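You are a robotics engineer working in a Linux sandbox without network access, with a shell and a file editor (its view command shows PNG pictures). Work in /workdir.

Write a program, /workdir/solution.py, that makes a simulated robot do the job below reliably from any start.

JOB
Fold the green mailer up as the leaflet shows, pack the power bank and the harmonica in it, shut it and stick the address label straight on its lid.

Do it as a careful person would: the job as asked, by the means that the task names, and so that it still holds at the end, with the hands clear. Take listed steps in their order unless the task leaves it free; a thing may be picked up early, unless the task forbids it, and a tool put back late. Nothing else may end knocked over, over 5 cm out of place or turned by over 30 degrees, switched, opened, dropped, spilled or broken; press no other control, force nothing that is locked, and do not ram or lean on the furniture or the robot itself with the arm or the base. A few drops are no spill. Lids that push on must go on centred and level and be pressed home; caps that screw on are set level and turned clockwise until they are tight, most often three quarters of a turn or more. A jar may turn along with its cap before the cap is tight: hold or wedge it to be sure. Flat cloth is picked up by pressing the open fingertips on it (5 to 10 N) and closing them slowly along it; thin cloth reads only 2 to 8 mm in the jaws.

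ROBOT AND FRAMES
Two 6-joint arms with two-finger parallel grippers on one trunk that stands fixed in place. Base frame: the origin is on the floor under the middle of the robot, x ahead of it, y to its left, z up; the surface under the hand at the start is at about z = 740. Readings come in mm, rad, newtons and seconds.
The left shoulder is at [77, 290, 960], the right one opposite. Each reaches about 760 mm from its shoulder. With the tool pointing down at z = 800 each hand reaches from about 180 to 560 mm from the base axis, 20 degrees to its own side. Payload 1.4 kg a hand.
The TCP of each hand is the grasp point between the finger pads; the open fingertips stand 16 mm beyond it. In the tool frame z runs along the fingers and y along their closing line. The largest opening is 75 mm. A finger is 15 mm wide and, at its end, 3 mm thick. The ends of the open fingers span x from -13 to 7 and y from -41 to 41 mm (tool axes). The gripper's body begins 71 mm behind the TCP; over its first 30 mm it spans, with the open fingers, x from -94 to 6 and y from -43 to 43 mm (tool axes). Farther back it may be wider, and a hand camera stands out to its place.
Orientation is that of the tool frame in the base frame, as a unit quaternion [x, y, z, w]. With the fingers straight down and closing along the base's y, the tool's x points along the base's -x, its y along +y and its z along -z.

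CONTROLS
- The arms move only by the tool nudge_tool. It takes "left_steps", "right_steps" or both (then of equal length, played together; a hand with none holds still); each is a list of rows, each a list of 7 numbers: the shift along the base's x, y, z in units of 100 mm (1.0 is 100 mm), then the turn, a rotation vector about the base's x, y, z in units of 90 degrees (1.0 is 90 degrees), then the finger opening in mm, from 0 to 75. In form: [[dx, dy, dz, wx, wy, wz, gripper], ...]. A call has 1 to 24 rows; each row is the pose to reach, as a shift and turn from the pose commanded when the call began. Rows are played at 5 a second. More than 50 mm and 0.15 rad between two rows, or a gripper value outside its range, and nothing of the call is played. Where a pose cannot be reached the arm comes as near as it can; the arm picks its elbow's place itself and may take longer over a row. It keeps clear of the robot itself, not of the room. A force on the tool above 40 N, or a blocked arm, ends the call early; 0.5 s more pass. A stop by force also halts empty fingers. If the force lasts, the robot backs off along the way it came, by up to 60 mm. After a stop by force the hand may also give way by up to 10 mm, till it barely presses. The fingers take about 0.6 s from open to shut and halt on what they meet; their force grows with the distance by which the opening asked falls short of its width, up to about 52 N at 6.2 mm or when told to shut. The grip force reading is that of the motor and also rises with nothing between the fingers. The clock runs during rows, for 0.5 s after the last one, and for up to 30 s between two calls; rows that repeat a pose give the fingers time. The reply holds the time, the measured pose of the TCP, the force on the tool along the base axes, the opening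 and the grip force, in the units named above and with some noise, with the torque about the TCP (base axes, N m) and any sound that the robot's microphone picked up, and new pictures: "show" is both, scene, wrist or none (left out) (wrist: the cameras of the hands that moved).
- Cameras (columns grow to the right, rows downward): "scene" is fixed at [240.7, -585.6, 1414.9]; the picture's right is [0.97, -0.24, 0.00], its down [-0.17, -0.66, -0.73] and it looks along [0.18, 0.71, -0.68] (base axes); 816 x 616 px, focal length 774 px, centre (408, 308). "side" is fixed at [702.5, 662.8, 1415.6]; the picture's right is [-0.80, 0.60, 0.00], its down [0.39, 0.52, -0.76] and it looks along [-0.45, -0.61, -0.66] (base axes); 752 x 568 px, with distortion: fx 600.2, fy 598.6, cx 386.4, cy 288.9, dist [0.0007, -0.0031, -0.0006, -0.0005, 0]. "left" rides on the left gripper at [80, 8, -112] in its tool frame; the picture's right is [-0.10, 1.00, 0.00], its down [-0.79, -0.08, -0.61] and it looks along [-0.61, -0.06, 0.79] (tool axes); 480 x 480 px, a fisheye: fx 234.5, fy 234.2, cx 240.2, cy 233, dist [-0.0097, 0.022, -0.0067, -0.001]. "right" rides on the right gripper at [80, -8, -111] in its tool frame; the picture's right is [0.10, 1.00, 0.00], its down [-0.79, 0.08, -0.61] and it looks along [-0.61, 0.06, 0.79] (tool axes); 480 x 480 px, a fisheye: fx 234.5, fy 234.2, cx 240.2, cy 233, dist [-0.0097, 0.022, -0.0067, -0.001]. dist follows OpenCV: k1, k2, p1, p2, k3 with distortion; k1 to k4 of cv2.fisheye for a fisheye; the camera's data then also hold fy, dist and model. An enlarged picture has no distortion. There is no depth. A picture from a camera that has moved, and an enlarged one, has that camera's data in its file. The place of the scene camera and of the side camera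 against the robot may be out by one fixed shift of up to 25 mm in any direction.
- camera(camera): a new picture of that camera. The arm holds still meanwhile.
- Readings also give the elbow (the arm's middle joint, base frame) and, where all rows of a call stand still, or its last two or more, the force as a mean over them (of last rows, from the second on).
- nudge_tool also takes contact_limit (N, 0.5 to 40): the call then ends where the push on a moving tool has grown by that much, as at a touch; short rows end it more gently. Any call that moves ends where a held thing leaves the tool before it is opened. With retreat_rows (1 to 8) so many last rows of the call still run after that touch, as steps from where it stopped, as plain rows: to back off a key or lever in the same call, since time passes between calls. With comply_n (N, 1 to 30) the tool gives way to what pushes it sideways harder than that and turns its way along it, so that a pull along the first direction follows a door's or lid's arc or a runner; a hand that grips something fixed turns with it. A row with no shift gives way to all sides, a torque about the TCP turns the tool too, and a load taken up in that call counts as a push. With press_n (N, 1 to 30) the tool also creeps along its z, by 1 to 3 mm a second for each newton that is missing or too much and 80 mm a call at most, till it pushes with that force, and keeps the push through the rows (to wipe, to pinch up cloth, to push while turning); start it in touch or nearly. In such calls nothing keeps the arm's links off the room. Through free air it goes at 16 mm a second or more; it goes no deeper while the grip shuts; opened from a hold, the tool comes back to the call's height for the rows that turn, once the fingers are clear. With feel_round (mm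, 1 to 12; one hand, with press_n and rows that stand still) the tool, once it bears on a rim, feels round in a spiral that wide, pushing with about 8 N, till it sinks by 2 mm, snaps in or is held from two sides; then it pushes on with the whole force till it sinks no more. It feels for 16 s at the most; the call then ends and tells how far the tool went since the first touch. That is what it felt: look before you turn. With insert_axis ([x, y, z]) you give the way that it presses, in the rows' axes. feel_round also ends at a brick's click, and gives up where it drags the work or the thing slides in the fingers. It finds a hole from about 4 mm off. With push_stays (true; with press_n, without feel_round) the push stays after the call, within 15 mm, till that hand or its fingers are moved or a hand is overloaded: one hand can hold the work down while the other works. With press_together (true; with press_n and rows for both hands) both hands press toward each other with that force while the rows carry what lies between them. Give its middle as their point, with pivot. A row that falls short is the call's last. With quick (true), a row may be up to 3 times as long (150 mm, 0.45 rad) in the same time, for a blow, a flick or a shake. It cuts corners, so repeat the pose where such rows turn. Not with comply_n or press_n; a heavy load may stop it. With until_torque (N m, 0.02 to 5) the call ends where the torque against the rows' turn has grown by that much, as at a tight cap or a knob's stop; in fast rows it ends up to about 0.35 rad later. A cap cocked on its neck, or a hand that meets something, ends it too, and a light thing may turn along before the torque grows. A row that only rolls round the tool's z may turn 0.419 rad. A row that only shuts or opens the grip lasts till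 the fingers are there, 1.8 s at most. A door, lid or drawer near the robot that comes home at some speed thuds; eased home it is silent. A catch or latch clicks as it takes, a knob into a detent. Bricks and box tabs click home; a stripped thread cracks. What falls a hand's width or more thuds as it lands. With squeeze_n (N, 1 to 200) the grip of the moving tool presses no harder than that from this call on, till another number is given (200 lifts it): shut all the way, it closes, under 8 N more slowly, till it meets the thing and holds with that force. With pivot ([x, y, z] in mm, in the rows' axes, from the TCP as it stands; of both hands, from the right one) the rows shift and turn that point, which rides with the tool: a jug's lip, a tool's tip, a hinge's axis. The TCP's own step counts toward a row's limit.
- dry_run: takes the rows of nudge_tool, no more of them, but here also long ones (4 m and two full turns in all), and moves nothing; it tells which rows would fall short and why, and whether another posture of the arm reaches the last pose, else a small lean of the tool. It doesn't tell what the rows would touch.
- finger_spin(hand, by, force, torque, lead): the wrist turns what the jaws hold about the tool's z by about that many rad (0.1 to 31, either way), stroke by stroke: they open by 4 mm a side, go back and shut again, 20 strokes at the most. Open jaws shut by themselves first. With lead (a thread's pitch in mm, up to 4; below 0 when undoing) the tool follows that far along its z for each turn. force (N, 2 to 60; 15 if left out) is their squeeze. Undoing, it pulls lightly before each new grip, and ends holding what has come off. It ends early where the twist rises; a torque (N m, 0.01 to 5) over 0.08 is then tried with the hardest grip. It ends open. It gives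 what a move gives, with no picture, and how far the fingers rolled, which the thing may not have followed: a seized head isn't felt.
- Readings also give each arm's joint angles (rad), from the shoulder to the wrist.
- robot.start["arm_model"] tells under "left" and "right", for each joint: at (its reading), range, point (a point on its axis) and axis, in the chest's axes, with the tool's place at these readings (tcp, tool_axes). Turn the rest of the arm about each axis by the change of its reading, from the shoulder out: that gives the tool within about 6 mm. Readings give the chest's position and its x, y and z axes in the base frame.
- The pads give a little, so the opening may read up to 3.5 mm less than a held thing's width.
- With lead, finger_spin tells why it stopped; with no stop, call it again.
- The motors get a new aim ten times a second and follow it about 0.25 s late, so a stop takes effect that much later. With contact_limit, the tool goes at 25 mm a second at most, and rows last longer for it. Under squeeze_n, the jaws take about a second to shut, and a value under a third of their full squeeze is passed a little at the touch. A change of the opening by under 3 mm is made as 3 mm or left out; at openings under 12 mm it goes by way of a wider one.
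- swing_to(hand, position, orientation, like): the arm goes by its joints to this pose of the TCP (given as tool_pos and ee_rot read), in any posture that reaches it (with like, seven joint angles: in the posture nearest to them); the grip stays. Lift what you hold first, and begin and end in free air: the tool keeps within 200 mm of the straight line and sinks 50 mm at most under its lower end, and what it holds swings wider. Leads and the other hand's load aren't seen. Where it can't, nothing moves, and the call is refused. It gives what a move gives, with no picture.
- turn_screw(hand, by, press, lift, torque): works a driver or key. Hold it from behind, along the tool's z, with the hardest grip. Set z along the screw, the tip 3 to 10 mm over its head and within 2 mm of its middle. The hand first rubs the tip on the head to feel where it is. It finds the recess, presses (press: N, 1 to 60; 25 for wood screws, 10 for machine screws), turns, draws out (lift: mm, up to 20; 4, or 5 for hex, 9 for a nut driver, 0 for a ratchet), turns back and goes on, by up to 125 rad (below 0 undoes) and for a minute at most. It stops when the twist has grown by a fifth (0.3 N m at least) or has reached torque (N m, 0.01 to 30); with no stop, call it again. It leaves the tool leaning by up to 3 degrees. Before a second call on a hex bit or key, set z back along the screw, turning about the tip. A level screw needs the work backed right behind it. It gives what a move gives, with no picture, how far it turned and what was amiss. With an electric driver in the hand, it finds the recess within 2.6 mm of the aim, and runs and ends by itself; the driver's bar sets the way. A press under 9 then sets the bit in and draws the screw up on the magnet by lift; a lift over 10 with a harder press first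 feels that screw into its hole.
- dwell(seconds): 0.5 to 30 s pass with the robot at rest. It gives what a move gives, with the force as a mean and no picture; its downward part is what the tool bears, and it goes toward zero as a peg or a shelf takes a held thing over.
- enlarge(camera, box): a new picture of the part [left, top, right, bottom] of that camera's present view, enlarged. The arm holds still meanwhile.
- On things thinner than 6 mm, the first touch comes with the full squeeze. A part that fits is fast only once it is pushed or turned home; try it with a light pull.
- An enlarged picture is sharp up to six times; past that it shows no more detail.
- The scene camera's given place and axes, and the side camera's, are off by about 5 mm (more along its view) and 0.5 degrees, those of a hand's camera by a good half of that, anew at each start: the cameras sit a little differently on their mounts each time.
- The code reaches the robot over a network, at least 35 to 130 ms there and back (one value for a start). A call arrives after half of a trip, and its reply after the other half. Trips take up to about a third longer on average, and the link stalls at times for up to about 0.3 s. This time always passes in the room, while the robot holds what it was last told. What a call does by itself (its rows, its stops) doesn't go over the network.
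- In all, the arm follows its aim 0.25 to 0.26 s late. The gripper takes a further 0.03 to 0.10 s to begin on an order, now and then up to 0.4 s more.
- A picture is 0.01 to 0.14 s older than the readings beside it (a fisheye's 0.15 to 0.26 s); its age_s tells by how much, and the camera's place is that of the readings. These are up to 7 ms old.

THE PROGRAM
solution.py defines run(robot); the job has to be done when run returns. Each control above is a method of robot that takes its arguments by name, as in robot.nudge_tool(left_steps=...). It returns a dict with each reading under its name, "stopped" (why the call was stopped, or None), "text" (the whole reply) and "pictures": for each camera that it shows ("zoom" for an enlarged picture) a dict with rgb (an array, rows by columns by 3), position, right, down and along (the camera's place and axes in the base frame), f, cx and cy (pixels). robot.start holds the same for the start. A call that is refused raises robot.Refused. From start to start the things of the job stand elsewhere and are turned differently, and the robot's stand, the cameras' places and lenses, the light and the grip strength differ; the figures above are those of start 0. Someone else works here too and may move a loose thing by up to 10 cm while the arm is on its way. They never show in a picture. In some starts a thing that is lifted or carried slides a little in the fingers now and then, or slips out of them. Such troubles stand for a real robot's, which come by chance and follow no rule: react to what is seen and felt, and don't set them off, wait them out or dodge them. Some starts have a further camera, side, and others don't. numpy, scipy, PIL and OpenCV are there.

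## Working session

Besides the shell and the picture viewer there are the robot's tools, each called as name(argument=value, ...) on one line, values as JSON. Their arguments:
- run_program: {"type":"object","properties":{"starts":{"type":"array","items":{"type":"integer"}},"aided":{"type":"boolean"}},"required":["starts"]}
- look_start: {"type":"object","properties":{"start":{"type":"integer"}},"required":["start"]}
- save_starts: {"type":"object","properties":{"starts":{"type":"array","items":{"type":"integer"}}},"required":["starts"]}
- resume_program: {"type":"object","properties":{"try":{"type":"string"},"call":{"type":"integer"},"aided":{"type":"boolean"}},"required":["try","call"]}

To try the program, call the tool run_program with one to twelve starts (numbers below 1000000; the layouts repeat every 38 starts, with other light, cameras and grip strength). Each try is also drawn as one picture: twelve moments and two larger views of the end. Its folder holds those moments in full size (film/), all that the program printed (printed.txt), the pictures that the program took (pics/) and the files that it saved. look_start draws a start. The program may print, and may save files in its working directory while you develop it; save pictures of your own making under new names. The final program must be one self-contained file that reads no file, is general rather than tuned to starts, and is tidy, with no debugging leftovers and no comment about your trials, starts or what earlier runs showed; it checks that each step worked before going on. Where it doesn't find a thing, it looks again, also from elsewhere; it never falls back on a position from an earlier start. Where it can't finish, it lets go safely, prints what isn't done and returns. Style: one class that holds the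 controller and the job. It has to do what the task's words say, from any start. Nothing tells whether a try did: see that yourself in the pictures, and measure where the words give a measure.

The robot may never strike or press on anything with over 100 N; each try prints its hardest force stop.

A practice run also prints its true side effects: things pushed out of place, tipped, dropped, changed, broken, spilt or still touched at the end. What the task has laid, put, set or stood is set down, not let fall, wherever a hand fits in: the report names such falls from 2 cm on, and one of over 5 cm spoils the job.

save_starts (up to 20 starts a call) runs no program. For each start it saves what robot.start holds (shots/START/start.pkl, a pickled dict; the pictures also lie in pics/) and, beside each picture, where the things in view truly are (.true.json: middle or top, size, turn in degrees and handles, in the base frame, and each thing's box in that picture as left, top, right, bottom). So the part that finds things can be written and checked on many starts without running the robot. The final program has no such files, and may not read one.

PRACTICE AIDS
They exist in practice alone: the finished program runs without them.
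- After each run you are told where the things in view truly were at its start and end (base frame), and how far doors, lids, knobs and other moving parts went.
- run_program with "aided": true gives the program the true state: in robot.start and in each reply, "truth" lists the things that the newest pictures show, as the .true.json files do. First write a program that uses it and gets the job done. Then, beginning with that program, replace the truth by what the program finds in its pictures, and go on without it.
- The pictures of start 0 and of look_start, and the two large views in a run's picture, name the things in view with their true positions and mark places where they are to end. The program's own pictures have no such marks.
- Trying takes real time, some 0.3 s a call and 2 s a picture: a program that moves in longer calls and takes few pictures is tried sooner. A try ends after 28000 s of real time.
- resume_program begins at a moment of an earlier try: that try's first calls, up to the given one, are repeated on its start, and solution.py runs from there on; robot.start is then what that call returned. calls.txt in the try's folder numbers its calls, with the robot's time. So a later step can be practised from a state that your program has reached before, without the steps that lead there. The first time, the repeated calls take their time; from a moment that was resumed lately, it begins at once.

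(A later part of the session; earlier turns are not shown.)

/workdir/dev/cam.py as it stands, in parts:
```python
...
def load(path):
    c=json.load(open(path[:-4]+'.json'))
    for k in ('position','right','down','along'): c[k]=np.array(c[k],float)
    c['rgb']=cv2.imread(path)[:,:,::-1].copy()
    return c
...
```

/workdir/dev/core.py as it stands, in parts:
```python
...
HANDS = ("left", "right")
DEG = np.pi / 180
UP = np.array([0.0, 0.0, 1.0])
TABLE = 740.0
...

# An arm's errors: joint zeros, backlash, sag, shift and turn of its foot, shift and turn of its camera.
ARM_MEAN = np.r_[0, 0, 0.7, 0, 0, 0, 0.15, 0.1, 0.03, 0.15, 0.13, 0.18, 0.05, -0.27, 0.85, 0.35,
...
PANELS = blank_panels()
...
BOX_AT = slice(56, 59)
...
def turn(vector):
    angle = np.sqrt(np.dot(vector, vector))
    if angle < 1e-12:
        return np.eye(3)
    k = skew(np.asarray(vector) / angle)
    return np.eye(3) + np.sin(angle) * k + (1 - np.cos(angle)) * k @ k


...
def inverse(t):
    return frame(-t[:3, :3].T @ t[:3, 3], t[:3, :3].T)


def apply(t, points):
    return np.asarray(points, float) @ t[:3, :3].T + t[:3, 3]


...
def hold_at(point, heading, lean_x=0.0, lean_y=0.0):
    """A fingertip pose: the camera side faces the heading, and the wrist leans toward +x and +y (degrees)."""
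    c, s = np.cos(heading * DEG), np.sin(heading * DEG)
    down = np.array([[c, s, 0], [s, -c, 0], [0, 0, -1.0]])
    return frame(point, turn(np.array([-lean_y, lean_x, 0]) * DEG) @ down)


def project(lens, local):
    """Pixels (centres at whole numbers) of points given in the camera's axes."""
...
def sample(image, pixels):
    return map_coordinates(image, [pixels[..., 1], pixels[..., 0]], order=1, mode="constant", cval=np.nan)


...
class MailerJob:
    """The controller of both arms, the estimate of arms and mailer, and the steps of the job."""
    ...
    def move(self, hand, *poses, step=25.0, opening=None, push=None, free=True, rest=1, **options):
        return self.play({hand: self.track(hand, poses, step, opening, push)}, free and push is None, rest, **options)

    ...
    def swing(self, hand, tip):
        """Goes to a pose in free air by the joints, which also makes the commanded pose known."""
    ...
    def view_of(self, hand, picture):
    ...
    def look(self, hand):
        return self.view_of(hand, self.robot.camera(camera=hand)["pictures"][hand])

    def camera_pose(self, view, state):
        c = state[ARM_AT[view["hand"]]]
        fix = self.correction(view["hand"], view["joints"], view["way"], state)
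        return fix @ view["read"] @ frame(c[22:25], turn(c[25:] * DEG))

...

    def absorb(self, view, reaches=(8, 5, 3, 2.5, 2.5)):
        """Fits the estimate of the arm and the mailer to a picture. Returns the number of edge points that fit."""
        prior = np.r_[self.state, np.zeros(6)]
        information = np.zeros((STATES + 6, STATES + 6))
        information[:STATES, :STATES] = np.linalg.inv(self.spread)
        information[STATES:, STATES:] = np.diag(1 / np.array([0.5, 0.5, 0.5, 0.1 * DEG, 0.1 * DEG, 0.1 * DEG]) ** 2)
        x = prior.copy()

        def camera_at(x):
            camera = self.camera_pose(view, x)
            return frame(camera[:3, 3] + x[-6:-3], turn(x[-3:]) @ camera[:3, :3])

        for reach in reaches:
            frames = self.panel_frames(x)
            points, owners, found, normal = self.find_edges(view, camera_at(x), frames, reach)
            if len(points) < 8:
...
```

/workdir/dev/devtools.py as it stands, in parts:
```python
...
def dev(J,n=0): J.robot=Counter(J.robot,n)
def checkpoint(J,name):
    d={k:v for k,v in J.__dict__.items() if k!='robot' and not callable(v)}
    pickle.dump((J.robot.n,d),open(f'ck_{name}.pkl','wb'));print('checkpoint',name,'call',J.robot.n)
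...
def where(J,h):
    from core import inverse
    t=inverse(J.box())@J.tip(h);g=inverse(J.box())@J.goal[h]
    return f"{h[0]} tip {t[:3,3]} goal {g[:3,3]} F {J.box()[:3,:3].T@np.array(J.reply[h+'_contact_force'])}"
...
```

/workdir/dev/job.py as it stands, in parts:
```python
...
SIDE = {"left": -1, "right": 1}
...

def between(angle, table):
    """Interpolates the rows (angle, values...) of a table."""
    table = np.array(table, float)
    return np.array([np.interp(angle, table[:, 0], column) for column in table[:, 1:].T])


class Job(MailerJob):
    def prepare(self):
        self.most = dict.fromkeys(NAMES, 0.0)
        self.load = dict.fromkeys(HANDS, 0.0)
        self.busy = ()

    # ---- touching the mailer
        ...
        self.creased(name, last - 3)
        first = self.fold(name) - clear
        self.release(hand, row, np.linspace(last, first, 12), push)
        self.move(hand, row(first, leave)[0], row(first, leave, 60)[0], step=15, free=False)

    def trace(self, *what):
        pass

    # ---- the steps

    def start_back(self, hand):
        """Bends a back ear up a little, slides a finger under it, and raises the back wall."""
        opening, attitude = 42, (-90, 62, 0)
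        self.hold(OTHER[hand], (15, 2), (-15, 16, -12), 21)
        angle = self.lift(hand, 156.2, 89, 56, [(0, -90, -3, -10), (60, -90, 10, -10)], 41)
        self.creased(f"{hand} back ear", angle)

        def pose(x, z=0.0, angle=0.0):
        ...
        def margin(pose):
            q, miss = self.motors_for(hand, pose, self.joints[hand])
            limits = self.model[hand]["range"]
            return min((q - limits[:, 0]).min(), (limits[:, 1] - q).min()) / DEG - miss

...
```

View /workdir/view/a.png

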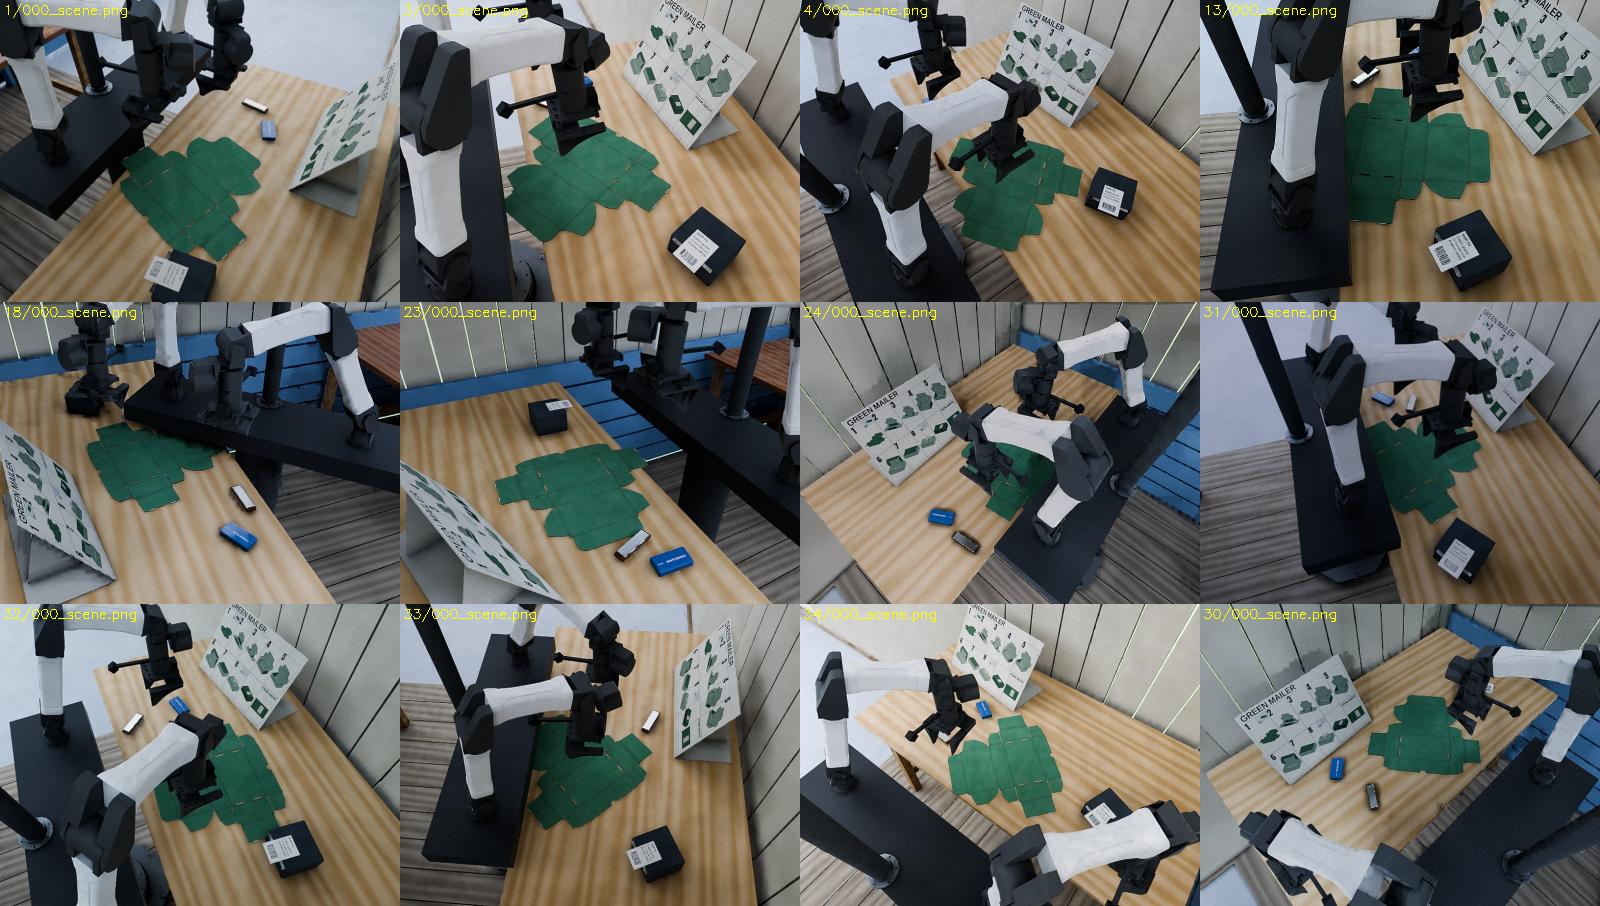

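```bash
cd /workdir/dev; sed -n 320,330p core.py; python3 - <<'E'
s=open('core.py').read()
s=s.replace('''    def absorb(self, view, reaches=(8, 5, 3, 2.5, 2.5)):''','''    def absorb(self, view, reaches=(8, 5, 3, 2.5, 2.5), guess=None):''')
s=s.replace("        x = prior.copy()\n","        x = np.r_[self.state if guess is None else guess, np.zeros(6)]\n")
s+='''
    def from_above(self, view, image, height=TABLE):
        """An image of the view, as it lies on the map's grid at a height."""
        local = apply(inverse(self.camera_pose(view, self.state)), np.dstack([GRID, np.full(GRID.shape[:2], height)]))
        seen = local[..., 2] > np.cos(WIDEST) * np.linalg.norm(local, axis=-1)
        return np.where(seen, sample(image, project(view["lens"], local)), np.nan)

    def match_blank(self, view):
        """Where the flat blank fits a picture best, and the share of it that is seen there."""
        evidence = np.where(view["card"] > 0, 1, -(view["light"] > 60).astype(np.float32))
        evidence = np.nan_to_num(self.from_above(view, evidence)).astype(np.float32)
        best, radius = (0, None), int(310 / CELL)
        for yaw in range(-180, 180, 4):
            shape = np.zeros((2 * radius + 1, 2 * radius + 1), np.float32)
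            for panel in PANELS.values():
                outline = panel[3] @ turn(yaw * DEG * UP)[:2, :2].T / CELL + radius
                cv2.fillPoly(shape, [np.round(outline[:, ::-1]).astype(np.int32)], 1)
            score = cv2.filter2D(evidence, -1, shape / shape.sum(), borderType=cv2.BORDER_CONSTANT)
            if score.max() > best[0]:
                best = score.max(), [*GRID[np.unravel_index(score.argmax(), score.shape)], yaw]
        return best
'''
s=s.replace('''# An arm's errors''','''CELL = 4.0
GRID = np.dstack(np.meshgrid(np.arange(0, 1000, CELL), np.arange(-900, 800, CELL), indexing="ij"))
WIDEST = 62 * DEG

# An arm's errors''')
open('core.py','w').write(s)
E
cat > s1.py <<'E'
from core import *
from devtools import *
import json,time
def things(s):
    T={}
    for f in glob.glob(f'/workdir/shots/{s}/pics/*.true.json'):
        for t in json.load(open(f))['things']:T[t['name']]=t
    return T
if __name__=='__main__':
  for s in range(38):
    class Rb: start=pickle.load(open(f'/workdir/shots/{s}/start.pkl','rb'))
    J=MailerJob(Rb);b=things(s)['green mailer'];t=np.r_[b['centre'][:2],b['yaw']];o=[]
    t0=time.time()
    for h in HANDS:
        sc,p=J.match_blank(J.view_of(h,Rb.start['pictures'][h]));o+=[round(float(sc),2),p-t]
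    print(s,*o,round(time.time()-t0,1),Rb.start['left_tool_pos'],Rb.start['right_tool_pos'])
E
python3 s1.py
```

```text
                    print("SOUND", reply["t"], line[:90])
            for hand in HANDS:
                self.joints[hand] = np.array(reply[f"{hand}_joint angles"])[JOINTS]
        return reply

    def learn_lag(self, hand):
        """Updates how far each joint rests behind its aim, from a move through free air."""
        for j in np.nonzero(abs(self.way[hand]) > 0.99)[0]:
            row = np.array([1, self.way[hand][j]])
            spread = self.lag_spread[hand][j] + np.diag([0.08, 0.04]) ** 2 * FRICTION[j] ** 2
            gain = spread @ row / (row @ spread @ row + (0.15 * FRICTION[j]) ** 2)
0 0.86 [ 15.0 -23.0   4.0] 0.93 [15.0 17.0 -4.0] 1.1 [305.2, 144.3, 1001.4] [270.3, -55.0, 993.0]
1 0.91 [ 26.0 -13.0   3.0] 0.87 [ 2.0 11.0 -1.0] 1.1 [328.9, 77.0, 953.9] [283.8, -174.1, 1012.2]
2 0.87 [ -5.0 -68.0  -3.0] 0.85 [-17.0 -16.0   5.0] 1.0 [250.5, 476.4, 1004.0] [319.5, -84.1, 954.7]
3 0.82 [-17.0  11.0   0.0] 0.82 [ -9.0 -13.0   0.0] 1.1 [298.5, 148.1, 1022.5] [317.6, -88.6, 954.4]
4 0.84 [ 22.0 -52.0  -4.0] 0.85 [ 6.0 -8.0  0.0] 1.2 [315.2, 111.3, 984.1] [335.2, -210.3, 954.0]
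5 0.8 [ -4.0 -20.0  -1.0] 0.89 [-4.0  8.0 -1.0] 1.2 [328.2, 75.2, 954.2] [349.4, -185.6, 953.5]
6 0.83 [ 31.0 -34.0  -2.0] 0.85 [7.0 2.0 2.0] 1.1 [292.9, 166.5, 978.9] [271.0, -51.3, 1005.5]
7 0.76 [22.0 -5.0  0.0] 0.75 [ 6.0  3.0 -8.0] 1.0 [354.9, 180.6, 954.6] [347.8, -183.4, 953.4]
8 0.92 [ 16.0 -26.0   4.0] 0.86 [-8.0 10.0  4.0] 1.0 [348.0, 190.6, 953.4] [269.4, -62.9, 987.9]
9 0.74 [10.0 -7.0  3.0] 0.88 [22.0 21.0 -1.0] 0.9 [275.3, 16.0, 955.7] [305.3, -249.4, 999.2]
10 0.86 [ 23.0 -25.0   0.0] 0.91 [19.0 39.0 -4.0] 1.0 [292.2, 160.0, 1012.1] [324.0, -79.3, 955.0]
11 0.86 [ 19.0 -15.0   0.0] 0.89 [-1.0  1.0  0.0] 1.0 [300.2, 258.6, 993.1] [268.7, -12.2, 977.9]
12 0.42 [-34.0  26.0  -2.0] 0.88 [22.0  6.0 -6.0] 0.9 [326.7, 524.7, 955.6] [306.4, -131.8, 954.1]
13 0.86 [ 14.0 -22.0  -1.0] 0.92 [10.0 26.0 -5.0] 1.0 [321.9, 93.8, 955.1] [313.4, -112.5, 954.2]
14 0.82 [28.0 -9.0  4.0] 0.86 [12.0 39.0  4.0] 1.0 [320.0, 235.3, 953.2] [270.2, -51.0, 976.9]
15 0.8 [ 65.0 -71.0   5.0] 0.8 [13.0 29.0 -3.0] 0.9 [296.6, 559.0, 953.4] [315.8, -109.8, 954.9]
16 0.68 [ 4.0 23.0 -5.0] 0.91 [20.0 43.0 -1.0] 1.1 [341.9, 198.0, 954.0] [262.0, -80.0, 1008.3]
17 0.76 [ 18.0 -31.0  -1.0] 0.89 [34.0 21.0 -1.0] 1.1 [337.7, 207.4, 953.7] [268.6, -50.0, 1000.1]
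18 0.72 [  9.0 -16.0  -1.0] 0.75 [-11.0   4.0  -1.0] 1.1 [273.5, -13.9, 956.3] [297.5, -376.6, 953.2]
19 0.79 [  2.0 -39.0  -2.0] 0.71 [ 2.0  9.0 -2.0] 1.1 [285.9, 173.5, 1001.7] [260.4, -72.9, 1005.3]
20 0.78 [ 0.0  2.0 -1.0] 0.72 [ 4.0 18.0  3.0] 1.1 [352.7, 183.7, 954.3] [313.9, -114.8, 978.0]
21 0.71 [-9.0 28.0 -1.0] 0.71 [-9.0 -8.0 -1.0] 1.1 [280.3, 440.1, 996.3] [289.8, -166.5, 1007.4]
22 0.61 [11.0 66.0 -3.0] 0.81 [-9.0  6.0  1.0] 1.1 [251.8, 476.5, 1018.6] [274.4, -448.1, 1007.2]
23 0.77 [16.0 18.0 -1.0] 0.83 [16.0 38.0  3.0] 1.1 [266.2, 80.4, 1008.8] [306.0, -128.8, 987.6]
24 0.8 [ 2.0 -5.0 -1.0] 0.91 [ 6.0 11.0 -1.0] 1.1 [252.2, 304.9, 952.0] [272.2, 5.5, 955.2]
25 0.52 [-58.0  14.0  -5.0] 0.78 [14.0 10.0  3.0] 1.1 [288.8, 415.1, 992.7] [287.5, -171.0, 988.9]
26 0.59 [-25.0  17.0   1.0] 0.85 [-29.0  13.0   5.0] 1.1 [335.8, 201.6, 958.8] [279.3, -428.8, 994.6]
27 0.74 [ 17.0 -11.0  -5.0] 0.72 [33.0 25.0 -1.0] 1.1 [298.5, 261.2, 953.1] [272.8, -24.1, 953.9]
28 0.88 [ 26.0 -50.0   5.0] 0.8 [10.0 22.0  1.0] 1.2 [256.0, 472.6, 1012.7] [318.6, -93.0, 955.0]
29 0.76 [20.0 -2.0  6.0] 0.7 [ 4.0  2.0 -2.0] 1.2 [373.7, 241.4, 953.8] [309.7, -121.2, 954.3]
30 0.72 [  7.0 -53.0   3.0] 0.75 [23.0 -1.0 -5.0] 1.1 [291.7, 407.1, 952.9] [312.7, -241.2, 953.3]
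31 0.88 [ -9.0 -32.0  -2.0] 0.85 [-1.0 -4.0  2.0] 1.1 [273.2, 31.7, 956.1] [297.6, -261.9, 982.9]
32 0.67 [23.0 16.0  4.0] 0.75 [27.0 24.0  0.0] 1.1 [374.4, 271.0, 954.0] [316.4, -98.0, 955.0]
33 0.9 [  9.0 -32.0   0.0] 0.87 [ -3.0 -16.0   0.0] 1.1 [322.4, 94.8, 954.7] [305.8, -133.8, 983.9]
34 0.79 [ 11.0 -24.0  -6.0] 0.64 [ -1.0 -20.0  -2.0] 1.1 [316.8, 94.4, 954.9] [256.1, -468.5, 1007.9]
35 0.75 [ 28.0 -33.0   1.0] 0.89 [12.0 -5.0  1.0] 1.0 [312.5, 112.0, 954.7] [344.9, -190.3, 954.0]
36 0.63 [13.0 26.0  1.0] 0.87 [13.0 -2.0  1.0] 0.9 [331.1, 518.6, 955.4] [321.8, -526.2, 955.2]
37 0.88 [ 8.0 -4.0 -1.0] 0.86 [0.0 4.0 3.0] 1.0 [353.9, 178.0, 954.3] [266.7, -56.3, 986.5]
```

```bash
cd /workdir/dev; python3 - <<'E'
s=open('job.py').read()
s=s.replace('''    # ---- the steps
''','''    # ---- finding things

    def above(self, hand, x, y, z, heading, lean_x=0.0, lean_y=0.0):
        """A fingertip pose given in the base frame as for the left hand, and mirrored for the right."""
        side = -SIDE[hand]
        return hold_at((x, side * y, z), side * heading, lean_x, side * lean_y)

    def park(self, hand):
        self.move(hand, self.above(hand, 290, 340, 950, 180), step=40)

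    def find_blank(self, view):
        """Seeks the flat blank anywhere in a picture and fits the estimate to it."""
        share, place = self.match_blank(view)
        if share < 0.45:
            return False
        if not self.views:
            self.state[BOX_AT] = place
        guess = self.state.copy()
        guess[BOX_AT] = [*place[:2], self.state[58] + wrapped(place[2] - self.state[58])]
        return self.absorb(view, (14, 10, 7, 5, 3, 2.5, 2.5), guess) > 40

    def survey(self):
        """Looks over the table with both hands."""
        for hand in HANDS:
            self.swing(hand, self.above(hand, 290, 340, 950, 180))
        for hand in HANDS:
            for pose in ((340, 90, 930, 175, 0, 0), (380, 50, 890, 95, -25, 12), (390, 330, 900, 255, -25, -8), (300, 450, 910, 190, -5, -14)):
                self.move(hand, self.above(hand, *pose), opening=75, step=35, rest=2)
                view = self.look(hand)
                view["fitted"] = self.find_blank(view)
                self.views.append(view)
            self.park(hand)

    # ---- the steps
''').replace("        self.busy = ()\n","        self.views = []\n").replace('''def between(''','''def wrapped(angle):
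    return (angle + 180) % 360 - 180


def between(''')
open('job.py','w').write(s)
E
python3 - <<'E'
import sys;sys.path.insert(0,'/workdir/dev')
from l1 import *
for h in HANDS:
    for pose in ((290,340,950,180),(340, 90, 930, 175, 0, 0), (380, 50, 890, 95, -25, 12), (390, 330, 900, 255, -25, -8), (300, 450, 910, 190, -5, -14)):print(round(margin(J.above(h,*pose),h)),end=' ')
E
cd ..; cat > solution.py <<'E'
import sys
sys.path.insert(0,'/workdir/dev')
from job import *
from devtools import *
def run(robot):
    J=Job(robot);J.prepare();dev(J);J.survey()
    for v in J.views:
        v['rgb']=v['rgb'].astype(np.uint8)
        for k in('green','light','card'):del v[k]
    print(J.state[BOX_AT],[(int((abs(v['edges'][1])<1).sum()),len(v['edges'][1])) if 'edges' in v else 0 for v in J.views])
    checkpoint(J,'survey')
E
```

```text
[[-148.0  173.0]
 [ -88.0  118.0]
 [   2.0  175.0]
 [ -88.0   88.0]
 [   2.0  178.0]
 [-118.0  118.0]]
13 11 56 44 33 13 11 56 44 33 
```

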